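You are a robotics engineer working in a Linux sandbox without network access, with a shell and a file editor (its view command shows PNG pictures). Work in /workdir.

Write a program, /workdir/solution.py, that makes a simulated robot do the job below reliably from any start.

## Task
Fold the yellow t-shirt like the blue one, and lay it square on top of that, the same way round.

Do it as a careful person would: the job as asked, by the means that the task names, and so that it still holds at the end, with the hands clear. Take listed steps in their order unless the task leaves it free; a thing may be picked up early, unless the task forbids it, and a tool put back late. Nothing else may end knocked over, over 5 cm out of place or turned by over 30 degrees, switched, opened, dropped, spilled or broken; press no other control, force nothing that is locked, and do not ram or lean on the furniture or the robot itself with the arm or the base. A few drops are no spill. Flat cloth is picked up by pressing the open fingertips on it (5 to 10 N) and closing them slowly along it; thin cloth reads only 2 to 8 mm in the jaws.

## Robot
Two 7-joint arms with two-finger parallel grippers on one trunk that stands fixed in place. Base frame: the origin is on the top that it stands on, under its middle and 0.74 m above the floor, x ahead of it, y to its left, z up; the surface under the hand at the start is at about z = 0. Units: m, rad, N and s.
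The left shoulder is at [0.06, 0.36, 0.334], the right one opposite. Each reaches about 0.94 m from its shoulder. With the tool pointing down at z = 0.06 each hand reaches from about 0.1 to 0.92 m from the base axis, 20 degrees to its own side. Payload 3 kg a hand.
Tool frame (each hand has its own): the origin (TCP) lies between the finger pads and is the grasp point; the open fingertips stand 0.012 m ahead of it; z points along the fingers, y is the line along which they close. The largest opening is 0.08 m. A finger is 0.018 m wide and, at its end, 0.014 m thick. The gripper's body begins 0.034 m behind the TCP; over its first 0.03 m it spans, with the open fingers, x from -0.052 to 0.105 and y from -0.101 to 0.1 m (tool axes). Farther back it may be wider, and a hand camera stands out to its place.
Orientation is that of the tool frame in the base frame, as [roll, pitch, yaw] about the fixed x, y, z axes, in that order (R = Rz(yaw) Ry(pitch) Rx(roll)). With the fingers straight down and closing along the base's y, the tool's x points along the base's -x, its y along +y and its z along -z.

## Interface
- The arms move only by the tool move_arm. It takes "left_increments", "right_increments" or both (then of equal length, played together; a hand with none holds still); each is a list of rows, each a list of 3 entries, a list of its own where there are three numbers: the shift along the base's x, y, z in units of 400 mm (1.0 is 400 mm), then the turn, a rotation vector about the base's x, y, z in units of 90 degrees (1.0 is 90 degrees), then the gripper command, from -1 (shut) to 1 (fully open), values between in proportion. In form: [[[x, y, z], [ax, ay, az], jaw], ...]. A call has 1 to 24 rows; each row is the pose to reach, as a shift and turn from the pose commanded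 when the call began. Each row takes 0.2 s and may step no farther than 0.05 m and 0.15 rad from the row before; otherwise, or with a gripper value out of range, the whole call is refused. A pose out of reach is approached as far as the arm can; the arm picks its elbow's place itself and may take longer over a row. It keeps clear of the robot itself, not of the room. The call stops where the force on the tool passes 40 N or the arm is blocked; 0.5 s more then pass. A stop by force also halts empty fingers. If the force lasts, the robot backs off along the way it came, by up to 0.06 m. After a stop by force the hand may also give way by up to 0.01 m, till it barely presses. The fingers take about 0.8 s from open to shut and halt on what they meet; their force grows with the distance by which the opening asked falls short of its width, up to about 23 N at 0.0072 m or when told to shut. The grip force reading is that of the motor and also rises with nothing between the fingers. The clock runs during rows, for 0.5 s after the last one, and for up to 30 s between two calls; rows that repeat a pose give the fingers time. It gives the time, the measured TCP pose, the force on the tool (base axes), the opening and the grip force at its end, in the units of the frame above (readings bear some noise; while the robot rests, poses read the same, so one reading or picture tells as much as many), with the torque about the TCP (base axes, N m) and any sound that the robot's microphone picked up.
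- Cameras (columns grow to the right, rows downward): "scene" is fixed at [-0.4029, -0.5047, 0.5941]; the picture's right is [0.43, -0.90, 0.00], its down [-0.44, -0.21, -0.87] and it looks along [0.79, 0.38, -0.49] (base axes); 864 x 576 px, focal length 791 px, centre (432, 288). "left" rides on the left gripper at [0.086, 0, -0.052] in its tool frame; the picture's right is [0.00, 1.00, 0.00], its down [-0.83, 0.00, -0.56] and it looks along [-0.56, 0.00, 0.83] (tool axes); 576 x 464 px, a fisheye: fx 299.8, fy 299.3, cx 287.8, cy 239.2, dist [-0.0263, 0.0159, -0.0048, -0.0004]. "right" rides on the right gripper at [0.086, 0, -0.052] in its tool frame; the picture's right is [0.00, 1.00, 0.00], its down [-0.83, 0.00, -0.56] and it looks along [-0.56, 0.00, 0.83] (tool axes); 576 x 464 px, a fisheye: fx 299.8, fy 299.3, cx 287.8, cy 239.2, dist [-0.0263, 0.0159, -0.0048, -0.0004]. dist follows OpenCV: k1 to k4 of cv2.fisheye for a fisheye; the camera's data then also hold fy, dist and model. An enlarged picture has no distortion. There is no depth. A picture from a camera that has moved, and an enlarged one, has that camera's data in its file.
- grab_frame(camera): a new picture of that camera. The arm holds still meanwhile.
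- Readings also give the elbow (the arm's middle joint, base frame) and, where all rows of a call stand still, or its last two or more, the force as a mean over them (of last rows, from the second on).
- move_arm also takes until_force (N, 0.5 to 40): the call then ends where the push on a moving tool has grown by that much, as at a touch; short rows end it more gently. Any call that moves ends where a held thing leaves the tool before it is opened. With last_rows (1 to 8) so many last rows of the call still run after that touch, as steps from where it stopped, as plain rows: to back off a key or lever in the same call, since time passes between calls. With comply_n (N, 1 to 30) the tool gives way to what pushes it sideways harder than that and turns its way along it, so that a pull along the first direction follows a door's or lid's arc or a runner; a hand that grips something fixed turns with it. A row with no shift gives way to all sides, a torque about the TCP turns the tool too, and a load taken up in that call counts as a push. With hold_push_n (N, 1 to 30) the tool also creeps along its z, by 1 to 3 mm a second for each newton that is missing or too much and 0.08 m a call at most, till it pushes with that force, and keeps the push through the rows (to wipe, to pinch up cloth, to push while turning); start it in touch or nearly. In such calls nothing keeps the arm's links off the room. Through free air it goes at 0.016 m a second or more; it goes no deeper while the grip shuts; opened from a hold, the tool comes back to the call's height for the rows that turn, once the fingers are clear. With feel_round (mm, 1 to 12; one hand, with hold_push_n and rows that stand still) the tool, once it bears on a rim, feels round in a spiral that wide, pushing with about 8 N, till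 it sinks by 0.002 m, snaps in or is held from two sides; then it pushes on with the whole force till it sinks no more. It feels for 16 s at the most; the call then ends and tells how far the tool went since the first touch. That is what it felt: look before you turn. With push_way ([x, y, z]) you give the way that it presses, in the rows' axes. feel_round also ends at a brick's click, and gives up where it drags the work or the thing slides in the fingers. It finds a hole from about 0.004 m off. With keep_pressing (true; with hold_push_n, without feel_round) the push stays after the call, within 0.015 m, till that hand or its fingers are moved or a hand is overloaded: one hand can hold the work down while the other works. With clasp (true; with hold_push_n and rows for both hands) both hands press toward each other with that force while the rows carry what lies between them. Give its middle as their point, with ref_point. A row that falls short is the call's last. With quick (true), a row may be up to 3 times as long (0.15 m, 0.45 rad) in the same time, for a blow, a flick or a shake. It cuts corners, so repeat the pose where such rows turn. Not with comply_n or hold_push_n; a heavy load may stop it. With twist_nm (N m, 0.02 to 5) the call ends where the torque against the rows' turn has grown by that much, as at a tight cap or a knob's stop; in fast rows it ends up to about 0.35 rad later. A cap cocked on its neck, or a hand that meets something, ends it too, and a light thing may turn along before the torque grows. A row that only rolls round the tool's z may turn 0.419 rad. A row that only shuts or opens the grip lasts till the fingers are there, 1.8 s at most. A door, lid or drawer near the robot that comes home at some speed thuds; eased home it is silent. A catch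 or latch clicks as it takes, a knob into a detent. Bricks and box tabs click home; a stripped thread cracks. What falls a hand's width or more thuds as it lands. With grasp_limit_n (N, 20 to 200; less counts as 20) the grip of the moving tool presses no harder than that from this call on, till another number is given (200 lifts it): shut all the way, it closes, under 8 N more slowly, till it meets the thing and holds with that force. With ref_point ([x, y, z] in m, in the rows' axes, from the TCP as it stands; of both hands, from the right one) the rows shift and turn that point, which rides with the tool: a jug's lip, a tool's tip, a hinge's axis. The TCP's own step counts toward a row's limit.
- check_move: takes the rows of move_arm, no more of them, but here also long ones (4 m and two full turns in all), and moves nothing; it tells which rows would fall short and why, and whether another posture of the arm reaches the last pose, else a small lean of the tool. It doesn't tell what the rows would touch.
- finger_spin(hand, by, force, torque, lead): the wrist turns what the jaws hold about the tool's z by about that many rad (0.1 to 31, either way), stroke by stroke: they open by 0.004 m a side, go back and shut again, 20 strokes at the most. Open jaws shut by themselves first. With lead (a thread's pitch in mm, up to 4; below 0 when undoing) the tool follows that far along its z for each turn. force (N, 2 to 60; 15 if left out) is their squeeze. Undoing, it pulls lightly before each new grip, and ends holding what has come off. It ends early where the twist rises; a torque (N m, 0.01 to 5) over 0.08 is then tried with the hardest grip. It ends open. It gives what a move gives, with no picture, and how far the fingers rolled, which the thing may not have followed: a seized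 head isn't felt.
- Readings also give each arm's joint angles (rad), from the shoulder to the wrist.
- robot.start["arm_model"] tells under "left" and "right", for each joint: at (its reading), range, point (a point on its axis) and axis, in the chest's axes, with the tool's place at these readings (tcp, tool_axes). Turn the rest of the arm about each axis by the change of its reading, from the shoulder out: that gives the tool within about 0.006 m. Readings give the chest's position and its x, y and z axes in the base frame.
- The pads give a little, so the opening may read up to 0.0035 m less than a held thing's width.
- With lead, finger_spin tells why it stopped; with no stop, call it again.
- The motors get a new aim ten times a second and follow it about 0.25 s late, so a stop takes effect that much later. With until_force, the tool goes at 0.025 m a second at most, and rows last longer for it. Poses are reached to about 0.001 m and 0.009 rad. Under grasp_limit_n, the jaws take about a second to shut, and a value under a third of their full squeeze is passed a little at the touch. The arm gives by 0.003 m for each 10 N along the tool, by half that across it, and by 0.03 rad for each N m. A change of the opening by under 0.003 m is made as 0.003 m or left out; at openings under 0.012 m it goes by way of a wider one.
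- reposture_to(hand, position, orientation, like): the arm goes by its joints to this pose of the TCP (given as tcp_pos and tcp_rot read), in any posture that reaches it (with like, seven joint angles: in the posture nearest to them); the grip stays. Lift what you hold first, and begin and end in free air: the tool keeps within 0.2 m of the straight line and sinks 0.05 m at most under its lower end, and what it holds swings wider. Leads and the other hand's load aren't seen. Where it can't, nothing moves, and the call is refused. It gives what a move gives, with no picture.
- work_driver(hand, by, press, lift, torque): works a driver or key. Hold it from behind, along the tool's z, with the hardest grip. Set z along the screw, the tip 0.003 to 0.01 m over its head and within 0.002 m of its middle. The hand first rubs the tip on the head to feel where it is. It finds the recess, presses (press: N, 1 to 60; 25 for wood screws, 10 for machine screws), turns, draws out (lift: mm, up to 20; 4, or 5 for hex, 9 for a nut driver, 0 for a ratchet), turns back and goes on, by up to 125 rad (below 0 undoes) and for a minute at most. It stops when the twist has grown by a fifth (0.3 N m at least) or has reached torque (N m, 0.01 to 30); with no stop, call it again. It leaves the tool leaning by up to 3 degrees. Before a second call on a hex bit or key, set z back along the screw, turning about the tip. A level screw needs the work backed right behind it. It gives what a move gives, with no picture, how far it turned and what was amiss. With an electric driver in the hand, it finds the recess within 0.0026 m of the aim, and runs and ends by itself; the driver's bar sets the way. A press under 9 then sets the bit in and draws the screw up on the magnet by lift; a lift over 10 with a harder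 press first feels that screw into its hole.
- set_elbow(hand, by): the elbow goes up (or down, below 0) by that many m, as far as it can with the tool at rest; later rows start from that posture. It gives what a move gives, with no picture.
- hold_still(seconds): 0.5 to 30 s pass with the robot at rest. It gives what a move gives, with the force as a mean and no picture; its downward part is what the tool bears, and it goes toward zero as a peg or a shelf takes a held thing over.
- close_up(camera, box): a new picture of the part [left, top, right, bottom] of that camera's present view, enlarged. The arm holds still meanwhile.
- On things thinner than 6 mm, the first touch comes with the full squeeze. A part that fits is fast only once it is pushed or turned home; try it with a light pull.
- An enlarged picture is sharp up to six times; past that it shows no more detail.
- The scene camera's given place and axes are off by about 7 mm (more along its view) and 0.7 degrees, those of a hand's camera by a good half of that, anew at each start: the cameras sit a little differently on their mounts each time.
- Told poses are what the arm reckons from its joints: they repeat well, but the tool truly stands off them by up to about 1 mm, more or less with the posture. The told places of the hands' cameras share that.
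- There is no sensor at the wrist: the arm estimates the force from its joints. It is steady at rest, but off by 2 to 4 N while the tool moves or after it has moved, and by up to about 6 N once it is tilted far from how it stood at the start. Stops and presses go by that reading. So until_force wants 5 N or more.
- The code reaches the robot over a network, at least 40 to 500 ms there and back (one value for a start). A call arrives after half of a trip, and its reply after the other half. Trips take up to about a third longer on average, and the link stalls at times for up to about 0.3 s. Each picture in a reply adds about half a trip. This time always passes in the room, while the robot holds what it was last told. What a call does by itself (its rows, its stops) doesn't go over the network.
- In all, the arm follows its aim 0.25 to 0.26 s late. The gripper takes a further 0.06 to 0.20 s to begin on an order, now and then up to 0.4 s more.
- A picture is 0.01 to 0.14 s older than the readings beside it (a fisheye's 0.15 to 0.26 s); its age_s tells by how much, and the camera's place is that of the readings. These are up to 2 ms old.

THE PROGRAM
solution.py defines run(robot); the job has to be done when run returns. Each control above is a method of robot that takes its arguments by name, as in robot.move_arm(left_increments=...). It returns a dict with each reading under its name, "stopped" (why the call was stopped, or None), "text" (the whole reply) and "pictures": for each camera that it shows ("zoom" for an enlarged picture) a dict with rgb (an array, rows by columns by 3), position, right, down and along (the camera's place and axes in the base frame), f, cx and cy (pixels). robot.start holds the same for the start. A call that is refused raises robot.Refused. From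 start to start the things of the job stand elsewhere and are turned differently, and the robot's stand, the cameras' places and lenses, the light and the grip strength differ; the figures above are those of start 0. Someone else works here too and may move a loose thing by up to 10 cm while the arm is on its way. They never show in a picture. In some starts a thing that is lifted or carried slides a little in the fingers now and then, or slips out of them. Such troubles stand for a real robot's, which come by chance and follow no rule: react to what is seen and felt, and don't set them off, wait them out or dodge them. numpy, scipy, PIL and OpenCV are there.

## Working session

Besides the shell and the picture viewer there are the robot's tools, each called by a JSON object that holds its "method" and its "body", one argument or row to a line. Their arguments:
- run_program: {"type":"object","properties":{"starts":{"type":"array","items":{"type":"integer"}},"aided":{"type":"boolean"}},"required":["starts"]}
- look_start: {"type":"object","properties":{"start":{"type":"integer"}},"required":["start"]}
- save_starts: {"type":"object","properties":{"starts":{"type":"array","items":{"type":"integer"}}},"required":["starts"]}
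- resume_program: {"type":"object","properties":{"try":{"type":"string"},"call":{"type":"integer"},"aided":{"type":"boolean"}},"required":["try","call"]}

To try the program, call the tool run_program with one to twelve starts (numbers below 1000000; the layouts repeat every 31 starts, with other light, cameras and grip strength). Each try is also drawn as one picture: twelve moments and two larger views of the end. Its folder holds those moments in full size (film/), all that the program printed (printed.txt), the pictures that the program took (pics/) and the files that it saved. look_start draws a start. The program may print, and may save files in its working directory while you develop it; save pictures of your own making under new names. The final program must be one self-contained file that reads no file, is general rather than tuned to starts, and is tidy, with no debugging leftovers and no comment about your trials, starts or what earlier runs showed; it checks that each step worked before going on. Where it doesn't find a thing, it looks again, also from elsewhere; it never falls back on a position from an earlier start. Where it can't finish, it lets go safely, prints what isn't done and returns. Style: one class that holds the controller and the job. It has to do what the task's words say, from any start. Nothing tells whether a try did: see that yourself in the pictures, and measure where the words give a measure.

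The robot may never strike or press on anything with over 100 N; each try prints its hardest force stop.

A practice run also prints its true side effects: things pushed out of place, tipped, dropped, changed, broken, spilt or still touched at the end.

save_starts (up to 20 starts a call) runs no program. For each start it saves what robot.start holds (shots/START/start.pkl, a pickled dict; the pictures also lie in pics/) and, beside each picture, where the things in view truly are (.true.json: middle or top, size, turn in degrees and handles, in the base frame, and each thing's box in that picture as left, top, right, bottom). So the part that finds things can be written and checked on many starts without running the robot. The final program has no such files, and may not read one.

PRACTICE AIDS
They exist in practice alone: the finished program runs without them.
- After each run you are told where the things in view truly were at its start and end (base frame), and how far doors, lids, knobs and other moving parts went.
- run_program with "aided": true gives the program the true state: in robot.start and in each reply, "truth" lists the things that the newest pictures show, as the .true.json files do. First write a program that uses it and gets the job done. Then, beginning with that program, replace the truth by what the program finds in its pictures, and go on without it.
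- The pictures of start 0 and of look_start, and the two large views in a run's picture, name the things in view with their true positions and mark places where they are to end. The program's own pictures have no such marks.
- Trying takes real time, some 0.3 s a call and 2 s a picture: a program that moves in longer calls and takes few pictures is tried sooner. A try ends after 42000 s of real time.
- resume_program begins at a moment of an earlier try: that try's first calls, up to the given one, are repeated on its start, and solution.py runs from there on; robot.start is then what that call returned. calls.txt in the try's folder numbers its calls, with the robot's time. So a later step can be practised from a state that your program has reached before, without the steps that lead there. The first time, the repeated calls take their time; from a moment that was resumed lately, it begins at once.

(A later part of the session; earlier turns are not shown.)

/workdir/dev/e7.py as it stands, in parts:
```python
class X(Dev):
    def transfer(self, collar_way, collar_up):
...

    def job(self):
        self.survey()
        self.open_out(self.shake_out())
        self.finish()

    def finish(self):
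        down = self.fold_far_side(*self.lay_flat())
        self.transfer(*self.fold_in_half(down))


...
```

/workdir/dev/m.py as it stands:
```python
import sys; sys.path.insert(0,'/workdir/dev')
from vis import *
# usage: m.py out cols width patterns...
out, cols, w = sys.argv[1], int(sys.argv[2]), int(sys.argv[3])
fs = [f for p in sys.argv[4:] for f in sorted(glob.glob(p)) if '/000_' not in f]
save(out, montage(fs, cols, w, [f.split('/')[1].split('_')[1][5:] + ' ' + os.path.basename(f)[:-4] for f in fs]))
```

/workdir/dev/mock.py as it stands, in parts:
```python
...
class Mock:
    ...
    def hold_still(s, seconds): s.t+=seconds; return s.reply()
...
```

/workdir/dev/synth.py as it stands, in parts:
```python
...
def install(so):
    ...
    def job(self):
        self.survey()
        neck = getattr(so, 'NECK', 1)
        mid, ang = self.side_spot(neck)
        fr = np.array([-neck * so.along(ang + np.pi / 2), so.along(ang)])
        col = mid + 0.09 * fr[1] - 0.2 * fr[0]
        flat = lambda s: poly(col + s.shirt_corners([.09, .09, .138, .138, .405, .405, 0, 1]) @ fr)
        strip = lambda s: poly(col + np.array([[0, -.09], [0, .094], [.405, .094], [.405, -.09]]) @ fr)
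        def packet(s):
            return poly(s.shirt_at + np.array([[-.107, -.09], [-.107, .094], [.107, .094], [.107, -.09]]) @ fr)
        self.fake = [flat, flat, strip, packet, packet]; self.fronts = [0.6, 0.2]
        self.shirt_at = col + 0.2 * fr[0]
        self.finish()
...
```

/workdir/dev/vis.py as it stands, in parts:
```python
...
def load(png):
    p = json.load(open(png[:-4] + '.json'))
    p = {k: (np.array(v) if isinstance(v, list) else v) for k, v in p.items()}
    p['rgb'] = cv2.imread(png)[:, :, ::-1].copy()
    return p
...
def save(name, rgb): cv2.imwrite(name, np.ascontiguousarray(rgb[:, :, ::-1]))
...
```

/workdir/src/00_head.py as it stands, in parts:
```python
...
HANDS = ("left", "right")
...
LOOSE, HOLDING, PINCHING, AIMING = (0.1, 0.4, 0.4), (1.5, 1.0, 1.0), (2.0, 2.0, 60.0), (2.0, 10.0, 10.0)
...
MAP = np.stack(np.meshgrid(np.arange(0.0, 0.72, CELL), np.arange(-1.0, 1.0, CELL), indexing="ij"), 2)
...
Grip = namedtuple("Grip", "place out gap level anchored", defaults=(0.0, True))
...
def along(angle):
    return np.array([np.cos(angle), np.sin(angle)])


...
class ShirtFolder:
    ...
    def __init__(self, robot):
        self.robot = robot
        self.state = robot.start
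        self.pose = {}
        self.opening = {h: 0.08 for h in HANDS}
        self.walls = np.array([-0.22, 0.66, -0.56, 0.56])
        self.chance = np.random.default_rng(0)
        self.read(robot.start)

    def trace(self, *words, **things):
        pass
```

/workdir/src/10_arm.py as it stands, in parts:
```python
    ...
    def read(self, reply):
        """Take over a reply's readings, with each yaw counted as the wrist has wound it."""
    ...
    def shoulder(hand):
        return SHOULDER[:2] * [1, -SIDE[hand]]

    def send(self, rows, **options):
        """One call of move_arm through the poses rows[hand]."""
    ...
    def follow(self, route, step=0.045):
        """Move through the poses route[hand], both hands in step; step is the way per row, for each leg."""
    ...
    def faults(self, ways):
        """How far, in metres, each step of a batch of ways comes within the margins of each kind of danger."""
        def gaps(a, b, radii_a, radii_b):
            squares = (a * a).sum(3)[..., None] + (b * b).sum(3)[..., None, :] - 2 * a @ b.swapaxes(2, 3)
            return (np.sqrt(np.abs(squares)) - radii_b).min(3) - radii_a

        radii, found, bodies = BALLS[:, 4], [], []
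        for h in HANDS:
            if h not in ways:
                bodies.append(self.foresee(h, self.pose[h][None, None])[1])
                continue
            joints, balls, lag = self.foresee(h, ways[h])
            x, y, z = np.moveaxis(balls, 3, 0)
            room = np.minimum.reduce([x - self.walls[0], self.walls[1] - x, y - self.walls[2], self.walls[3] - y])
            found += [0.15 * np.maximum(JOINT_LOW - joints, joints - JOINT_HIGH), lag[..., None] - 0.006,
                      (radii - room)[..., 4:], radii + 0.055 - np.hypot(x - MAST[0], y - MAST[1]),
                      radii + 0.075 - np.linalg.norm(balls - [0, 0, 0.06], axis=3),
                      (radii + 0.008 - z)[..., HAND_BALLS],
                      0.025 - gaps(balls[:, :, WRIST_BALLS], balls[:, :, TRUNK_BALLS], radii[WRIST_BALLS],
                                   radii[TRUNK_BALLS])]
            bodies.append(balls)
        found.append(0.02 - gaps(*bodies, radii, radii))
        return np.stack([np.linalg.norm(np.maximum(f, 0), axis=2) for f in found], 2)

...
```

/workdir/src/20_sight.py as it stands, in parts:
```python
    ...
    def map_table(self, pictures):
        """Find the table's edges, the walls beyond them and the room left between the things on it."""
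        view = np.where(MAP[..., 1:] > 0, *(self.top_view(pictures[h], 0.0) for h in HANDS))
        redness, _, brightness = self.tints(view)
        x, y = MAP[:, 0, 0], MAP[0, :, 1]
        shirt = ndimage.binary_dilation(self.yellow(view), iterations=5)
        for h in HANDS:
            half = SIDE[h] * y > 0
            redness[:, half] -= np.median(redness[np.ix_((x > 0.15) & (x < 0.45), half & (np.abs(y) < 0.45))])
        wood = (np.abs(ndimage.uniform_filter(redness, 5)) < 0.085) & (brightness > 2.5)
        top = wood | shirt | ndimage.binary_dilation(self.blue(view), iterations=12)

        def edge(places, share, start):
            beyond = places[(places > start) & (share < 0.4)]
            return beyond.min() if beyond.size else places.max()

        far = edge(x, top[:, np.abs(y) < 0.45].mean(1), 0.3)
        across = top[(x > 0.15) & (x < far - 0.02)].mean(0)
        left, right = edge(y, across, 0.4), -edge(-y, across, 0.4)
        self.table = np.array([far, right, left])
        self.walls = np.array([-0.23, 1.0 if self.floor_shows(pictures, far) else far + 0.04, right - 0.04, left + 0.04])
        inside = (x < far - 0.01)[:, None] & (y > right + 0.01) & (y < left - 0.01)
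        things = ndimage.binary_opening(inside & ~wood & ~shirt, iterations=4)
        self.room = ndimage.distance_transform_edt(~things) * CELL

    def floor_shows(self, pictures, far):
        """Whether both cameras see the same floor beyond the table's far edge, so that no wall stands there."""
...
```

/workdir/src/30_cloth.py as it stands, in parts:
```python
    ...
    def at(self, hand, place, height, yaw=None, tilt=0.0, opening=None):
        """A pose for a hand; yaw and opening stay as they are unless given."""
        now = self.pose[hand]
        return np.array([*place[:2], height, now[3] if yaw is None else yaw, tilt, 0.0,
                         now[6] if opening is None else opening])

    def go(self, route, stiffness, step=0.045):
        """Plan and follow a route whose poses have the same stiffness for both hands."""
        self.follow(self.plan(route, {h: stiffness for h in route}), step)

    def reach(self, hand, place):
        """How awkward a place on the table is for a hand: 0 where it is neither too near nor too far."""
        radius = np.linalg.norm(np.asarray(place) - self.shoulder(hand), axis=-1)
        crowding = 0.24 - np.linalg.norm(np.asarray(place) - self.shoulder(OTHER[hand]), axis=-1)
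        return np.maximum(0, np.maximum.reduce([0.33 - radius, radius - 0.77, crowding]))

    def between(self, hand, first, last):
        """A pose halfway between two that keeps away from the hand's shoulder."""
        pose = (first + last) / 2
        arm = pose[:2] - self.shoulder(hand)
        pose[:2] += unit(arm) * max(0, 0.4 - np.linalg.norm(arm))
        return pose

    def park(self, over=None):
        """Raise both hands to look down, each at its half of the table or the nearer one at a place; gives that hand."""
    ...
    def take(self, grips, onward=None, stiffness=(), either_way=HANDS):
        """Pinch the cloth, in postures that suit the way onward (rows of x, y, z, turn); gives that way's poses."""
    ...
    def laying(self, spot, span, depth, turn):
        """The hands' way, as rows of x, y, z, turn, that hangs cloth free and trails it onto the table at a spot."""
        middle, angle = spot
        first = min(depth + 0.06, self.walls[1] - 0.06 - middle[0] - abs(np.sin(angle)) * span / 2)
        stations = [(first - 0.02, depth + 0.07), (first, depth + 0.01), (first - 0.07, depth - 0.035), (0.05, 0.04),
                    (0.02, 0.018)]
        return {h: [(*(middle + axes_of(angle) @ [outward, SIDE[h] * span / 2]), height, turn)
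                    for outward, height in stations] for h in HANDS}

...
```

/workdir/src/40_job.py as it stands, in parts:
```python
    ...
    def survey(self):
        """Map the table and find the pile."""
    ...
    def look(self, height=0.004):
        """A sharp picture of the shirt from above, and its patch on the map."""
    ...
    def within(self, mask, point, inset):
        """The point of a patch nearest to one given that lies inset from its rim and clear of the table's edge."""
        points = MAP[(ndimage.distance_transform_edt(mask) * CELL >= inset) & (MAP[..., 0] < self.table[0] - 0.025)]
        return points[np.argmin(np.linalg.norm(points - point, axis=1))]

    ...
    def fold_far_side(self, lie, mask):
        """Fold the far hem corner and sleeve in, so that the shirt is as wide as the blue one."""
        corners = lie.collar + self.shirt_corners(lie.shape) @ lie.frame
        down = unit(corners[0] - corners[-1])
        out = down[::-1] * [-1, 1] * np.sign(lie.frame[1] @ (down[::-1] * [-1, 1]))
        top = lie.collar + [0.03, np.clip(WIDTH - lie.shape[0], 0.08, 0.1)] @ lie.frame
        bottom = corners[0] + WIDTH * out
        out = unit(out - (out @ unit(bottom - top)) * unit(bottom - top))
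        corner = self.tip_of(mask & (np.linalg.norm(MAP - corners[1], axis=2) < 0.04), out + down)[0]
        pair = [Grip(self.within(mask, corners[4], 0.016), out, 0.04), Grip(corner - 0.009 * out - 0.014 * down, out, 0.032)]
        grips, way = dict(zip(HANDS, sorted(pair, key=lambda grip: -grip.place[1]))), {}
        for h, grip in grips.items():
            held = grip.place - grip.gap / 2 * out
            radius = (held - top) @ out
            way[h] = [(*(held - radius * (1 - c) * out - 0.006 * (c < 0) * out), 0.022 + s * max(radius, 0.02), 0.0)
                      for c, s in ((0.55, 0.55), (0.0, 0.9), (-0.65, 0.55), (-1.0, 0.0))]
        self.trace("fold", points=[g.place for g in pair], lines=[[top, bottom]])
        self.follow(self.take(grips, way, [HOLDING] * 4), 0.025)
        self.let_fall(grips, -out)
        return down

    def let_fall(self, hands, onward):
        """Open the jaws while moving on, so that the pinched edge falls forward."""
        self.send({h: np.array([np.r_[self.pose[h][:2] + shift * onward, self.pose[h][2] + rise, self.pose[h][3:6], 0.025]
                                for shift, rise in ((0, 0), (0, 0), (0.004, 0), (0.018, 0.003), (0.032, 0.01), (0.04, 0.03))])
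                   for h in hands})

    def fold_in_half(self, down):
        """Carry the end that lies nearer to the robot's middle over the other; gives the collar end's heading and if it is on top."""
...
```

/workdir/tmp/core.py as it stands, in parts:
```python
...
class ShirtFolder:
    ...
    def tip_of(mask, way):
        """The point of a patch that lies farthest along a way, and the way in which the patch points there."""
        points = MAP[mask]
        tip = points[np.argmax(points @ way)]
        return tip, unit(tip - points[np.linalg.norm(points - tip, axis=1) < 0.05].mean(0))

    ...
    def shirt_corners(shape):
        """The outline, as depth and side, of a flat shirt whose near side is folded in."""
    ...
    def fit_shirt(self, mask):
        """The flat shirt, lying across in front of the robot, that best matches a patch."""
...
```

View /workdir/tmp/a.png

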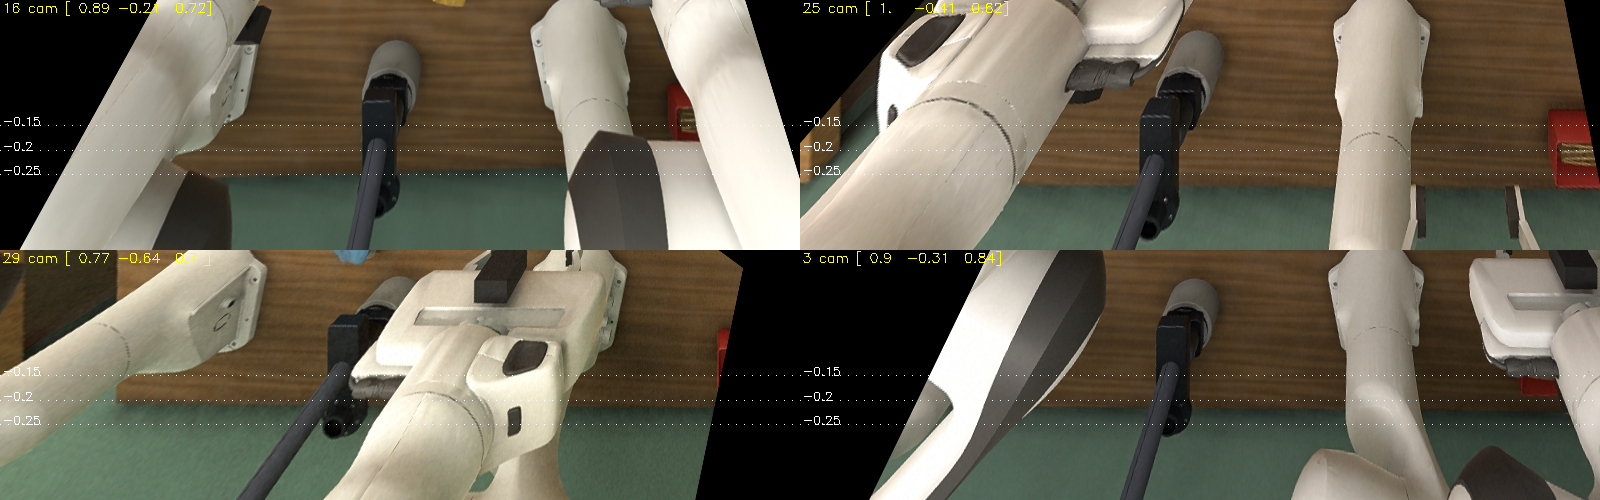

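```bash
cd /workdir
python - <<'EOF'
s=open('src/20_sight.py').read()
s=s.replace("np.array([-0.23, 1.0 if self.floor_shows(pictures, far) else far + 0.04, right - 0.04, left + 0.04])",
"np.array([min(far - 0.725, -0.2), 1.0 if self.floor_shows(pictures, far) else far, right - 0.02, left + 0.02])")
open('src/20_sight.py','w').write(s)
s=open('src/10_arm.py').read()
s=s.replace("(radii - room)[..., 4:]","2 * (radii - room)[..., 4:]")
open('src/10_arm.py','w').write(s)
s=open('src/00_head.py').read()
s=s.replace("[-0.22, 0.66, -0.56, 0.56]","[-0.21, 0.62, -0.56, 0.56]")
open('src/00_head.py','w').write(s)
s=open('src/30_cloth.py').read()
s=s.replace("self.walls[1] - 0.06 - middle[0]","self.walls[1] - 0.08 - middle[0]")
open('src/30_cloth.py','w').write(s)
s=open('src/40_job.py').read()
s=s.replace("pair = [Grip(self.within(mask, corners[4], 0.016), out, 0.04), Grip(corner - 0.009 * out - 0.014 * down, out, 0.032)]",
"pair = [Grip(self.within(mask, corners[4], 0.016), out, 0.032),\n                Grip(self.within(mask, corner - 0.009 * out - 0.014 * down, 0.006), out, 0.032)]")
s=s.replace("        return down\n","        return top, down, out\n")
s=s.replace('''    def let_fall(''','''    def tuck(self, mask, line, out, level=0.0):
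        """Fold in the part of the shirt that sticks out farthest beyond a line."""
        tip = self.tip_of(mask, out)[0]
        place = self.within(mask, tip - 0.012 * out, 0.008)
        hand = min(HANDS, key=lambda h: self.reach(h, place) + 0.1 * abs(place[1] - self.shoulder(h)[1]))
        held = place - 0.016 * out
        radius = max((held - line) @ out + 0.01, 0.025)
        way = [(*(held - radius * (1 - c) * out), 0.024 + s * radius, 0.0)
               for c, s in ((0.55, 0.55), (0.0, 0.9), (-0.65, 0.55), (-1.2, 0.0))]
        self.trace("tuck", points=[place])
        self.follow(self.take({hand: Grip(place, out, 0.032, level)}, {hand: way}, [HOLDING] * 4), 0.025)
        self.let_fall([hand], -out)

    def let_fall(''')
open('src/40_job.py','w').write(s)
e=open('dev/e7.py').read()
e=e[:e.index("    def job(self):")]+'''    def half_single(self, down):
        _, mask = self.look(0.008)
        points = MAP[mask]
        angle = np.radians(cv2.minAreaRect(points.astype(np.float32))[2])
        out = max((along(angle + k * np.pi / 2) for k in range(4)), key=lambda way: way @ down)
        across = out[::-1] * [-1, 1]
        depth, side = points @ out, points @ across
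        last, first = np.percentile(depth, [0.3, 99.7])
        edges = np.percentile(side[np.abs(depth - first + 0.04) < 0.02], [1, 99])
        ends = np.percentile(side[np.abs(depth - last - 0.06) < 0.02], [1, 99])
        fold = (first + last) / 2 + 0.005
        h = HANDS[int(points.mean(0)[1] < 0)]
        grip = Grip((first - 0.012) * out + edges.mean() * across, out, 0.04, 0.001)
        radius = first - 0.012 - 0.02 - fold
        way = [(*((fold + c * radius) * out + (edges.mean() + (1 - c) / 2 * (ends.mean() - edges.mean())) * across), 0.025 + s * radius, 0.0)
               for c, s in ((0.55, 0.6), (0.0, 0.9), (-0.55, 0.58), (-0.9, 0.2), (-1.03, 0.02))]
        self.trace('half1', length=first - last, edges=edges, ends=ends, points=[grip.place])
        route = self.take({h: grip}, {h: way}, [HOLDING] * 5)
        self.follow({h: route[h][:3]}, 0.03); self.trace('hanging'); self.follow({h: route[h][3:]}, 0.03)
        self.let_fall([h], -out)
        self.shirt_at = (fold - 0.1) * out + ends.mean() * across
        return -out, False

    def press_test(self):
        self.survey()
        for h, place in (('right', (0.33, -0.52)), ('right', (0.47, -0.41)), ('left', (0.4, -0.4 + 0.1)), ('right', (0.4, 0.03))):
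            self.go({h: [self.between(h, self.pose[h], self.at(h, place, 0.1, 0.0)), self.at(h, place, 0.1, 0.0), self.at(h, place, 0.02, 0.0, opening=0.04)]}, [LOOSE, LOOSE, PINCHING])
            idle = self.state[h + '_ft_force'][2]
            self.trace('state')
            base = self.pose[h].copy()
            for z in (0.0135, 0.012, 0.011, 0.010, 0.009):
                p = base.copy(); p[2] = z
                self.send({h: p[None]})
                seq = [(round(self.pose[h][2] * 1000, 1), round(self.state[h + '_ft_force'][2] - idle, 1))]
                for _ in range(4):
                    self.read(self.robot.hold_still(seconds=0.5))
                    seq.append((round(self.pose[h][2] * 1000, 1), round(self.state[h + '_ft_force'][2] - idle, 1)))
                self.trace('z', z, [(float(a), float(b)) for a, b in seq])
            self.park()

    def job(self):
        if self.state['time'] < 1:
            return self.press_test()
        self.survey()
        picture, mask = self.look()
        lie = self.fit_shirt(mask)
        self.trace('lie', shape=lie.shape, lines=[lie.collar + self.shirt_corners(lie.shape) @ lie.frame])
        top, down, out = self.fold_far_side(lie, mask)
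        for _ in range(3):
            _, mask = self.look(0.006)
            over = np.percentile((MAP[mask] - top) @ out, 99.8)
            self.trace('over', over=over, lines=[[top, top + 0.4 * down]])
            if over < 0.016:
                break
            self.tuck(mask, top, out)
        self.transfer(*(self.fold_in_half(down) if self.S == 17 else self.half_single(down)))


def run(robot):
    x = X(robot)
    try:
        x.job()
    except Trouble as e:
        x.trace('state', 'TROUBLE', e)
        print('trouble', e)
'''
open('dev/e8.py','w').write(e)
s=open('dev/synth.py').read()
s=s.replace("    def job(self):\n        self.survey()","    real = X.job\n    def job(self):\n        self.survey()")
s=s.replace("self.fake = [flat, flat, strip, packet, packet]","self.fake = [flat, flat, strip, strip, packet, packet]").replace("        self.finish()","        self.state = dict(self.state, time=5); keep = self.shirt_at; self.survey = lambda: None\n        real(self)")
open('dev/synth.py','w').write(s)
EOF
dev/build.sh dev/e8.py && for s in 17 5; do echo == $s; timeout 250 python dev/dry.py $s "import synth; so.NECK=-1; synth.install(so)" 2>&1 | grep -e spot -e TROUBLE -e half -e faults -e 'plan cost=[1-9]' -e Error -e over -e File -e packet| cut -c1-200; done; timeout 250 python dev/dry.py 16 2>&1 | grep -e TROUBLE -e Error -e ' z ' | cut -c1-200 | tail -3
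```

```text
== 17
   2.9     0 spot x=0.24 y=-0.38 angle=0.1 cost=0.015
  20.6     1 over over=0.114
  37.0     1 over over=0.0
  38.9     1 half neck_first=False pull=0.197 length=0.405 edges=[0.224 0.362] ends=[0.202 0.385]
  38.9     2   faults [(2, 'arms', 0.007), (3, 'arms', 0.006), (8, 'arms', 0.006), (9, 'arms', 0.013)] {'left': [[0.33, 0.06, 0.31, -0.15, 0.27, -0.04], [0.26, -0.34, 0.03, -0.03, 0.03, -0.24]], 'righ
  38.9     3 plan cost=4.65 worst=0.011
  70.3     3 packet size=[0.213 0.182]
  72.0     4   faults [(5, 'r.joint', 0.009), (5, 'r.lag', 0.007), (6, 'r.joint', 0.012), (6, 'arms', 0.01), (7, 'r.joint', 0.011), (7, 'arms', 0.007), (8, 'r.joint', 0.01), (9, 'r.joint', 0.01)] {'ri
== 5
   2.9     0 spot x=0.24 y=-0.38 angle=0.1 cost=0.017
  20.8     1 over over=0.114
  36.8     1 over over=0.0
  38.7     1 half1 length=0.405 edges=[-0.383 -0.202] ends=[-0.385 -0.202]
  64.5     2 packet size=[0.213 0.183]
  66.2     2 plan cost=2.755 worst=0.002
  82.0     1 z 0.011 [(11.0, 21.0), (11.0, 21.0), (11.0, 21.0), (11.0, 21.0), (11.0, 21.0)]
  84.9     1 z 0.01 [(10.0, 24.0), (10.0, 24.0), (10.0, 24.0), (10.0, 24.0), (10.0, 24.0)]
  87.8     1 z 0.009 [(9.0, 27.0), (9.0, 27.0), (9.0, 27.0), (9.0, 27.0), (9.0, 27.0)]
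```

{"method": "run_program", "body": {
  "starts": [16],
  "aided": true
}}

```text
start 16: the program ran to its end; ended at 154 s after 111 calls; force stops 0; side effects: none; picture: runs/013_start16/film.png
truly, at the start (base frame, m): yellow t-shirt middle [0.239, -0.121, 0.022], its own corners (two of the hem, then the upper outer ends) [[0.293, -0.107, 0.003], [0.234, -0.126, 0.002], [0.218, -0.054, 0.001], [0.261, -0.242, 0.002]], the middle of its top edge [0.188, -0.147, 0.002], 22% lying open; folded blue t-shirt middle [0.318, 0.323, 0.031], turned 90.0 degrees; folded white t-shirt middle [0.308, 0.321, 0.01], turned 87.0 degrees
truly, at the end (base frame, m): yellow t-shirt middle [0.239, -0.121, 0.022], its own corners (two of the hem, then the upper outer ends) [[0.293, -0.107, 0.003], [0.234, -0.126, 0.002], [0.218, -0.054, 0.001], [0.261, -0.242, 0.002]], the middle of its top edge [0.188, -0.147, 0.002], 22% lying open
```

{"method": "resume_program", "body": {
  "try": "012_start17",
  "call": 74,
  "aided": true
}}

```text
start 17: the program ran to its end; ended at 285 s after 39 calls; force stops 0; side effects: none; picture: runs/014_start17/film.png
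truly, at the start (base frame, m): yellow t-shirt middle [0.283, -0.086, 0.022], its own corners (two of the hem, then the upper outer ends) [[0.33, -0.056, 0.003], [0.28, -0.092, 0.002], [0.242, -0.029, 0.001], [0.342, -0.194, 0.002]], the middle of its top edge [0.242, -0.127, 0.002], 22% lying open; folded blue t-shirt middle [0.31, 0.314, 0.031], turned 100.0 degrees; folded white t-shirt middle [0.3, 0.302, 0.01], turned 98.0 degrees
truly, at the end (base frame, m): yellow t-shirt middle [0.34, -0.285, 0.013], its own corners (two of the hem, then the upper outer ends) [[0.262, -0.356, 0.027], [0.424, -0.366, 0.025], [0.436, -0.338, 0.002], [0.383, -0.283, 0.007]], the middle of its top edge [0.343, -0.393, 0.002], 29% lying open; wooden peg middle [-0.066, -0.59, 0.012], turned 93.0 degrees; peg tin middle [-0.09, -0.59, 0.018], turned 90.0 degrees; wooden peg middle [-0.09, -0.59, 0.012], turned -92.0 degrees; wooden peg middle [-0.113, -0.59, 0.012], turned 88.0 degrees
trouble a hand fell short of its way
```

{"method": "resume_program", "body": {
  "try": "012_start5",
  "call": 81,
  "aided": true
}}

```text
start 5: the program ran to its end; ended at 296 s after 62 calls; force stops 1, the hardest at 48 N; side effects: none; picture: runs/015_start5/film.png
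truly, at the start (base frame, m): yellow t-shirt middle [0.292, -0.061, 0.022], its own corners (two of the hem, then the upper outer ends) [[0.336, -0.028, 0.003], [0.289, -0.068, 0.002], [0.246, -0.008, 0.001], [0.36, -0.164, 0.002]], the middle of its top edge [0.255, -0.106, 0.002], 22% lying open; folded blue t-shirt middle [0.314, 0.233, 0.031], turned 82.0 degrees; folded white t-shirt middle [0.304, 0.237, 0.01], turned 79.0 degrees
truly, at the end (base frame, m): yellow t-shirt middle [0.294, 0.25, 0.063], its own corners (two of the hem, then the upper outer ends) [[0.178, 0.21, 0.044], [0.24, 0.321, 0.043], [0.179, 0.28, 0.051], [0.297, 0.293, 0.049]], the middle of its top edge [0.238, 0.292, 0.06], 23% lying open
```

```bash
cd /workdir && grep -e ' z ' runs/013_start16/log.txt | cut -c1-200; for r in 014_start17 015_start5; do echo == $r; grep -v -e floor -e 'pile ends' -e 'plan cost=0' -e ' look' runs/$r/log.txt | sed -e 's/q=\[[^]]*\]//g' | cut -c1-300; done; ls -la --time-style=full-iso runs/01[345]_*/log.txt
```

```text
  13.7     9 z 0.0135 [(13.6, 1.7), (13.6, 1.6), (13.6, 1.5), (13.6, 1.7), (13.6, 1.5)]
  19.6    12 z 0.012 [(12.8, 5.0), (12.8, 5.3), (12.8, 5.3), (12.8, 5.2), (12.8, 5.3)]
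  25.5    16 z 0.011 [(12.7, 10.0), (12.7, 10.5), (12.7, 10.8), (12.7, 10.7), (12.7, 10.6)]
  31.4    19 z 0.01 [(12.8, 17.9), (12.8, 18.3), (12.8, 18.4), (12.8, 18.5), (12.8, 18.6)]
  37.3    24 z 0.009 [(12.7, 27.5), (12.7, 27.9), (12.7, 27.9), (12.7, 27.8), (12.7, 27.9)]
  50.2    32 z 0.0135 [(13.0, -1.3), (13.1, -1.1), (13.1, -1.2), (13.1, -1.1), (13.1, -1.1)]
  56.3    35 z 0.012 [(12.3, 0.1), (12.3, 0.5), (12.3, 0.5), (12.3, 0.4), (12.3, 0.4)]
  62.2    39 z 0.011 [(12.5, 4.9), (12.5, 4.3), (12.5, 4.3), (12.5, 4.2), (12.5, 4.2)]
  68.1    44 z 0.01 [(12.2, 11.0), (12.2, 11.5), (12.2, 11.3), (12.2, 11.2), (12.2, 11.3)]
  74.0    49 z 0.009 [(12.2, 19.9), (12.2, 19.8), (12.2, 19.8), (12.2, 19.8), (12.2, 19.7)]
  88.2    58 z 0.0135 [(13.0, 1.5), (12.9, 1.0), (12.9, 1.1), (12.9, 1.1), (12.9, 1.0)]
  94.2    61 z 0.012 [(12.6, 1.9), (12.5, 2.4), (12.5, 2.6), (12.5, 2.6), (12.5, 2.5)]
 100.0    65 z 0.011 [(12.4, 5.7), (12.4, 5.5), (12.4, 5.5), (12.4, 5.6), (12.4, 5.5)]
 105.9    70 z 0.01 [(12.4, 9.2), (12.4, 9.1), (12.4, 9.1), (12.4, 9.1), (12.4, 9.1)]
 111.8    75 z 0.009 [(12.4, 15.9), (12.4, 15.9), (12.4, 15.9), (12.4, 16.0), (12.4, 16.0)]
 126.5    86 z 0.0135 [(12.7, -0.2), (12.6, 0.1), (12.6, 0.3), (12.6, 0.2), (12.6, 0.1)]
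 132.4    90 z 0.012 [(12.6, 0.1), (12.6, 0.0), (12.6, 0.0), (12.6, 0.0), (12.6, -0.1)]
 138.4    93 z 0.011 [(12.5, 5.3), (12.5, 5.3), (12.5, 5.1), (12.5, 5.2), (12.5, 5.3)]
 144.3    97 z 0.01 [(12.5, 11.0), (12.5, 11.1), (12.5, 11.0), (12.5, 11.2), (12.5, 11.2)]
 150.3   101 z 0.009 [(12.6, 21.9), (12.5, 21.6), (12.5, 21.4), (12.5, 21.5), (12.5, 21.4)]
== 014_start17
 199.8     3 <left> [[0.256, -0.17, 0.005], [0.433, -0.166, 0.004], [0.529, -0.473, -0.056], [0.406, -0.472, 0.012]] neck [0.352, -0.583, 0.002] open 0.68 top 0.026 
 199.8     4 <right> [[0.256, -0.17, 0.005], [0.433, -0.166, 0.004], [0.529, -0.473, -0.056], [0.406, -0.472, 0.012]] neck [0.352, -0.583, 0.002] open 0.68 top 0.026 
 199.8     4 survey table=[ 0.51  -0.73   0.662] walls=[-0.215  1.    -0.75   0.682] pile=Pile(middle=array([0.314, 0.306]), heading=np.float64(-2.9656531798606345), length=0.21266551315784454, width=0.17547093331813812) shirt=[ 0.368 -0.376]
 203.2     8 <right> [[0.256, -0.17, 0.005], [0.433, -0.166, 0.004], [0.529, -0.473, -0.056], [0.406, -0.472, 0.012]] neck [0.352, -0.583, 0.002] open 0.68 top 0.026 
 203.2     9 fits costs=[np.float64(1.92), np.float64(0.66)]
 203.2     9 lie shape=[ 0.08   0.124  0.139  0.118  0.421  0.43  -0.122  0.505]
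 203.2     9 fold
 211.5    30 press z=[16.  16.2] push=[2.8 1.8]
 212.6    40 press z=[15.3 15.6] push=[4.6 4.3]
 213.6    48 press z=[15.2 15.4] push=[5.3 6.7]
 216.3    73 pinched l:[ 0.439 -0.183  0.015 -1.465  0.     0.006] F[1.1, 0.4, 4.1] w=0.0023  r:[ 0.472 -0.515  0.015  1.688  0.005 -0.006] F[1.3, -0.7, 3.7] w=0.002 
 225.1   117 <right> [[0.251, -0.173, 0.005], [0.404, -0.175, 0.009], [0.5, -0.514, 0.004], [0.404, -0.472, 0.011]] neck [0.358, -0.583, 0.002] open 0.57 top 0.029 
 225.1   117 over over=0.056
 225.1   117 tuck
 232.5   130 press z=[15.5] push=[1.1]
 233.5   138 press z=[14.8] push=[2.8]
 234.6   147 press z=[14.6] push=[6.9]
 241.8   208 pinched l:[ 0.381  0.339  0.52  -0.004  0.354 -0.004] F[0.7, -1.7, -1.8] w=0.0799  r:[ 0.472 -0.506  0.015  1.685  0.    -0.009] F[1.5, -1.1, 6.6] w=0.0058 
 251.9   278 <right> [[0.251, -0.172, 0.005], [0.416, -0.183, 0.009], [0.415, -0.538, 0.016], [0.383, -0.477, 0.008]] neck [0.332, -0.584, 0.002] open 0.53 top 0.034 
 251.9   278 over over=0.009
 255.1   282 <right> [[0.251, -0.172, 0.005], [0.416, -0.183, 0.009], [0.415, -0.538, 0.016], [0.383, -0.477, 0.008]] neck [0.332, -0.584, 0.002] open 0.53 top 0.034 
 255.1   282 half neck_first=False pull=0.216 length=0.416 edges=[0.233 0.382] ends=[0.215 0.396]
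 255.1   283   faults [(1, 'l.lag', 0.006), (2, 'arms', 0.008), (3, 'arms', 0.007), (8, 'arms', 0.007), (9, 'arms', 0.012)] {'left': [[0.32, 0.06, 0.31, -0.06, 0.32, -0.01], [0.25, -0.34, 0.03, -0.18, -0.03, -0.29]], 'right': [[0.45, -0.27, 0.31, 1.56, 0.18, 0.18], [0.4, -0.33, 0.03, 3.16, -0.49, 0.
 255.1   283 plan cost=3.656 worst=0.004
 270.4   306 press z=[18.2 17.8] push=[2.  4.4]
 271.5   313 press z=[17.7 17.6] push=[4.  8.4]
 272.6   322 press z=[17.6 17.7] push=[5.9 6.2]
 274.6   338 pinched l:[ 0.248 -0.217  0.018 -3.116  0.201  0.009] F[-0.3, 4.2, 8.2] w=0.0063  r:[ 0.398 -0.205  0.018  3.151 -0.464  0.006] F[-2.2, 2.1, 6.7] w=0.0043 
 284.8   426 short time: 284.8
left_tcp_pos: [0.2569, -0.3764, 0.0611]
left_tcp_rot: [2.892, -0.178, 0.087]
left_ft_force: [0.3, -0.3, -0.4]
left_ft_torque: [0.03, -0.02, 0.03]
left_width: 0.0247
left_grip_force: 0.1
left_joint angles: [1.429, 0.918, -0.131, 1.482, -0.082, 0.476, -1.644]
left_elbow: [0.1131, 0.0642, 0.461]
left hand out of reach, approached as far as the arm can: row 1 (row 1: the arm would meet the
 284.8   426 state TROUBLE a hand fell short of its way l:[ 0.257 -0.376  0.061 -3.055  0.178  0.25 ] F[0.3, -0.3, -0.4] w=0.0247  r:[ 0.405 -0.367  0.08   3.177 -0.407  0.042] F[-0.2, -0.2, 1.1] w=0.0254 
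== 015_start5
 187.1     2 <left> [[0.27, -0.194, 0.01], [0.424, -0.135, 0.002], [0.523, -0.45, -0.063], [0.412, -0.479, 0.012]] neck [0.358, -0.574, 0.002] open 0.67 top 0.03 
 187.1     3 <right> [[0.27, -0.194, 0.01], [0.424, -0.135, 0.002], [0.523, -0.45, -0.063], [0.412, -0.479, 0.012]] neck [0.358, -0.574, 0.002] open 0.67 top 0.03 
 187.1     3 survey table=[ 0.512 -0.728  0.676] walls=[-0.213  1.    -0.748  0.696] pile=Pile(middle=array([0.308, 0.238]), heading=np.float64(2.9905773050285234), length=0.21173636615276337, width=0.1773066371679306) shirt=[ 0.365 -0.367]
 189.8     6 <right> [[0.27, -0.194, 0.01], [0.424, -0.135, 0.002], [0.523, -0.45, -0.063], [0.412, -0.479, 0.012]] neck [0.358, -0.574, 0.002] open 0.67 top 0.03 
 189.8     6 fits costs=[np.float64(1.92), np.float64(0.77)]
 189.8     6 lie shape=[ 0.084  0.077  0.163  0.148  0.422  0.425 -0.338  0.351]
 189.8     6 fold
 196.9    18 press z=[15.6 15.5] push=[ 3.3 -0.9]
 197.6    23 press z=[14.9 14.4] push=[6.4 3.5]
 198.4    28 press z=[14.9 14.3] push=[6.1 4.7]
 199.1    33 press z=[14.9 14.3] push=[6.3 6.3]
 201.4    52 pinched l:[ 0.411 -0.158  0.015 -1.444  0.002  0.004] F[0.4, 0.4, 4.0] w=0.0029  r:[ 0.475 -0.49   0.014  1.697 -0.002 -0.001] F[3.1, -0.2, 9.3] w=0.0023 
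 209.0    89 <right> [[0.269, -0.194, 0.01], [0.376, -0.145, 0.011], [0.499, -0.469, 0.008], [0.395, -0.491, 0.014]] neck [0.355, -0.575, 0.002] open 0.57 top 0.032 
 209.0    89 over over=0.051
 209.0    89 tuck
 214.8   101 press z=[16.] push=[-1.1]
 215.5   106 press z=[14.5] push=[2.2]
 216.3   110 press z=[14.] push=[7.3]
 222.9   152 pinched l:[ 0.38   0.34   0.521  0.002  0.349 -0.   ] F[-0.3, 1.3, -0.5] w=0.0799  r:[ 0.474 -0.464  0.014  1.7    0.002 -0.002] F[1.4, -1.5, 7.6] w=0.005 
 236.4   230 <right> [[0.269, -0.194, 0.01], [0.377, -0.147, 0.013], [0.368, -0.481, 0.025], [0.385, -0.497, 0.007]] neck [0.343, -0.579, 0.002] open 0.54 top 0.037 
 236.4   230 over over=0.005
 238.6   233 <right> [[0.269, -0.194, 0.01], [0.377, -0.147, 0.013], [0.368, -0.481, 0.025], [0.385, -0.497, 0.007]] neck [0.343, -0.579, 0.002] open 0.54 top 0.037 
 238.6   233 half1 length=0.418 edges=[-0.392 -0.2  ] ends=[-0.373 -0.2  ]
 247.6   244 press z=[16.1] push=[1.3]
 248.3   250 press z=[14.9] push=[4.1]
 249.1   255 press z=[14.8] push=[3.7]
 250.2   264 STOP stopped in row 1 (right hand): the force on the tool passed its limit at 48 N (the readings are from after the stop); the commanded pose is 
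 250.2   264 press z=[14.6] push=[4.2]
 250.9   269 press z=[14.4] push=[6.1]
 252.7   282 pinched l:[ 0.38   0.341  0.52   0.002  0.349 -0.   ] F[0.9, -0.4, 1.7] w=0.0799  r:[ 0.319 -0.194  0.015  3.248 -0.091  0.009] F[-1.3, -0.2, 8.5] w=0.0037 
 255.9   307 <scene> [[0.32, -0.441, 0.105], [0.342, -0.421, 0.096], [0.369, -0.481, 0.025], [0.385, -0.497, 0.007]] neck [0.344, -0.579, 0.002] open 0.29 top 0.13 
 255.9   307 hanging l:[ 0.38   0.341  0.52   0.002  0.349 -0.   ] F[0.8, 1.7, 1.5] w=0.0799  r:[ 0.337 -0.463  0.124  3.245 -0.213 -0.023] F[-0.1, -2.1, -0.9] w=0.0037 
 268.6   345 <right> [[0.329, -0.529, 0.023], [0.353, -0.517, 0.038], [0.369, -0.499, 0.016], [0.389, -0.506, 0.005]] neck [0.345, -0.584, 0.002] open 0.28 top 0.058 
 268.6   345 packet size=[0.211 0.19 ]
 270.4   347 plan cost=2.439 worst=0.002
 275.5   361 press z=[21.9] push=[-1.2]
 276.3   369 press z=[19.4] push=[0.8]
 277.0   376 press z=[18.6] push=[4.6]
 277.8   382 press z=[18.4] push=[5.3]
 279.6   403 pinched l:[ 0.3    0.526  0.5    0.005  0.024 -0.002] F[0.2, -0.5, 2.4] w=0.0799  r:[ 0.342 -0.418  0.019  0.051  0.199 -0.011] F[-1.7, -1.6, 8.1] w=0.007 
 286.8   478 <scene> [[0.167, 0.234, 0.07], [0.221, 0.295, 0.095], [0.13, 0.273, 0.074], [0.199, 0.289, 0.192]] neck [0.193, 0.271, 0.108] open 0.11 top 0.301 
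 286.8   478 hanging l:[ 0.3    0.526  0.5    0.005  0.024 -0.002] F[0.1, -0.1, 1.2] w=0.0799  r:[ 0.166  0.259  0.29   1.647 -0.333  0.671] F[0.0, -1.9, -2.7] w=0.006 
 295.9   548 <left> [[0.178, 0.21, 0.044], [0.24, 0.321, 0.043], [0.179, 0.28, 0.051], [0.297, 0.293, 0.049]] neck [0.238, 0.292, 0.06] open 0.23 top 0.104 
-rw-r--r-- 1 agent agent 3799 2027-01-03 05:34:51.990740560 +0000 runs/013_start16/log.txt
-rw-r--r-- 1 agent agent 4276 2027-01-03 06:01:02.246887580 +0000 runs/014_start17/log.txt
-rw-r--r-- 1 agent agent 5235 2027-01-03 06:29:44.401744562 +0000 runs/015_start5/log.txt
```

```bash
cd /workdir && python dev/m.py tmp/a.png 4 400 'runs/014_start17/v*.png' 'runs/015_start5/v*.png'
```

```text
(no output)
```

View /workdir/tmp/a.png

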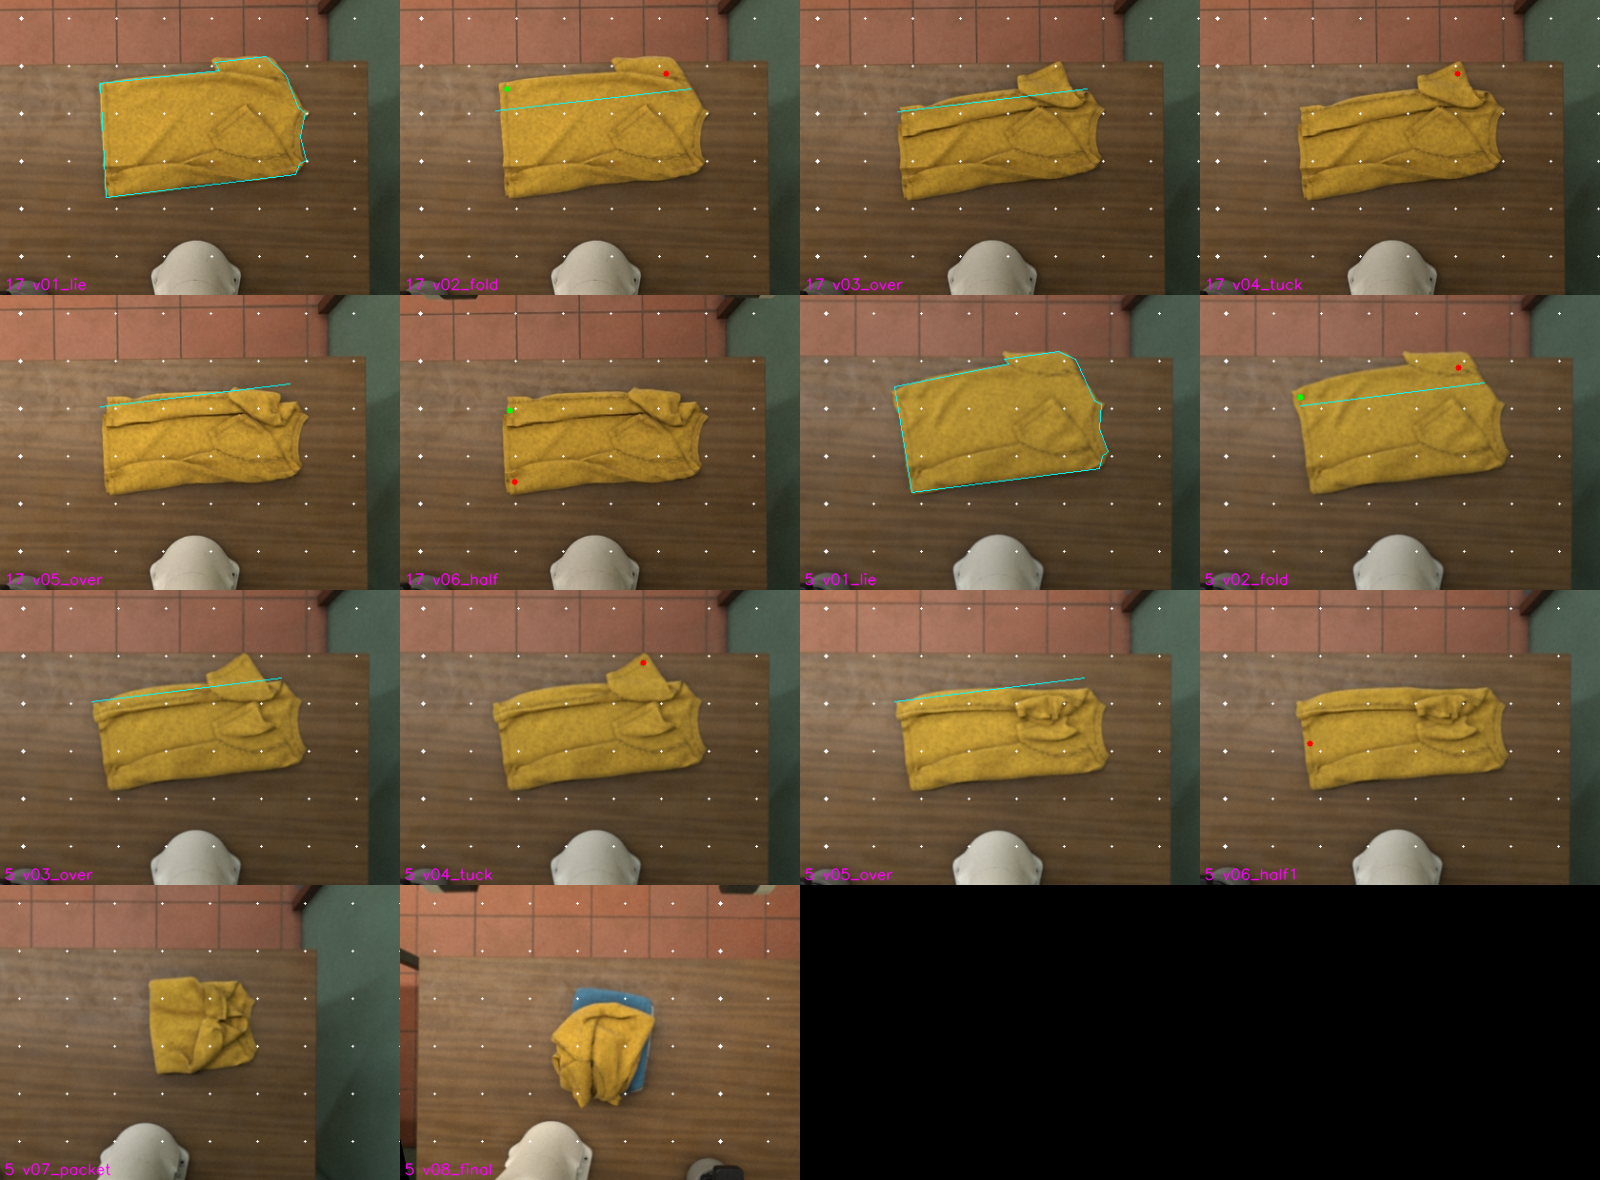

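```bash
cd /workdir
ls runs/014_start17/film | tail -4; tail -3 runs/014_start17/calls.txt; python - <<'EOF'
import pickle,json,glob
import numpy as np
for s in range(31):
    for f in glob.glob(f'shots/{s}/pics/*.true.json'):
        t=json.load(open(f)); t=t if isinstance(t,list) else t.get('things',t)
        b=[x for x in t if 'blue' in x['name']]
        if b: print(s,{k:v for k,v in b[0].items() if k in('centre','turn','turn_deg','yaw')},end='; '); break
EOF
python - <<'EOF'
from PIL import Image
im=Image.open('/workdir/runs/014_start17/film.png'); w,h=im.size; im.crop((0,h*6//10,w,h)).save('/workdir/tmp/a.png')
EOF
```

```text
08_183s.png
09_216s.png
10_244s.png
11_285s.png
111 281.4 s move_arm
112 283.6 s move_arm
113 284.8 s move_arm
0 {'centre': [0.232, -0.598, 0.031], 'yaw': -87.0}; 3 {'centre': [0.332, 0.112, 0.031], 'yaw': 86.0}; 5 {'centre': [0.314, 0.233, 0.031], 'yaw': 82.0}; 6 {'centre': [0.207, -0.14, 0.031], 'yaw': -55.0}; 7 {'centre': [0.33, 0.235, 0.031], 'yaw': 95.0}; 9 {'centre': [0.356, 0.288, 0.031], 'yaw': 97.0}; 10 {'centre': [0.155, -0.588, 0.031], 'yaw': -90.0}; 11 {'centre': [0.305, -0.464, 0.031], 'yaw': -122.0}; 12 {'centre': [0.317, -0.504, 0.031], 'yaw': -59.0}; 13 {'centre': [0.301, -0.221, 0.031], 'yaw': -98.0}; 15 {'centre': [0.295, 0.213, 0.031], 'yaw': 70.0}; 16 {'centre': [0.318, 0.323, 0.031], 'yaw': 90.0}; 17 {'centre': [0.31, 0.314, 0.031], 'yaw': 100.0}; 20 {'centre': [0.255, -0.501, 0.031], 'yaw': -73.0}; 22 {'centre': [0.276, 0.227, 0.031], 'yaw': 84.0}; 26 {'centre': [0.314, -0.33, 0.031], 'yaw': -73.0}; 28 {'centre': [0.287, -0.544, 0.031], 'yaw': -105.0}; 29 {'centre': [0.227, 0.073, 0.031], 'yaw': 58.0}; 30 {'centre': [0.35, 0.296, 0.031], 'yaw': 100.0}; 
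```

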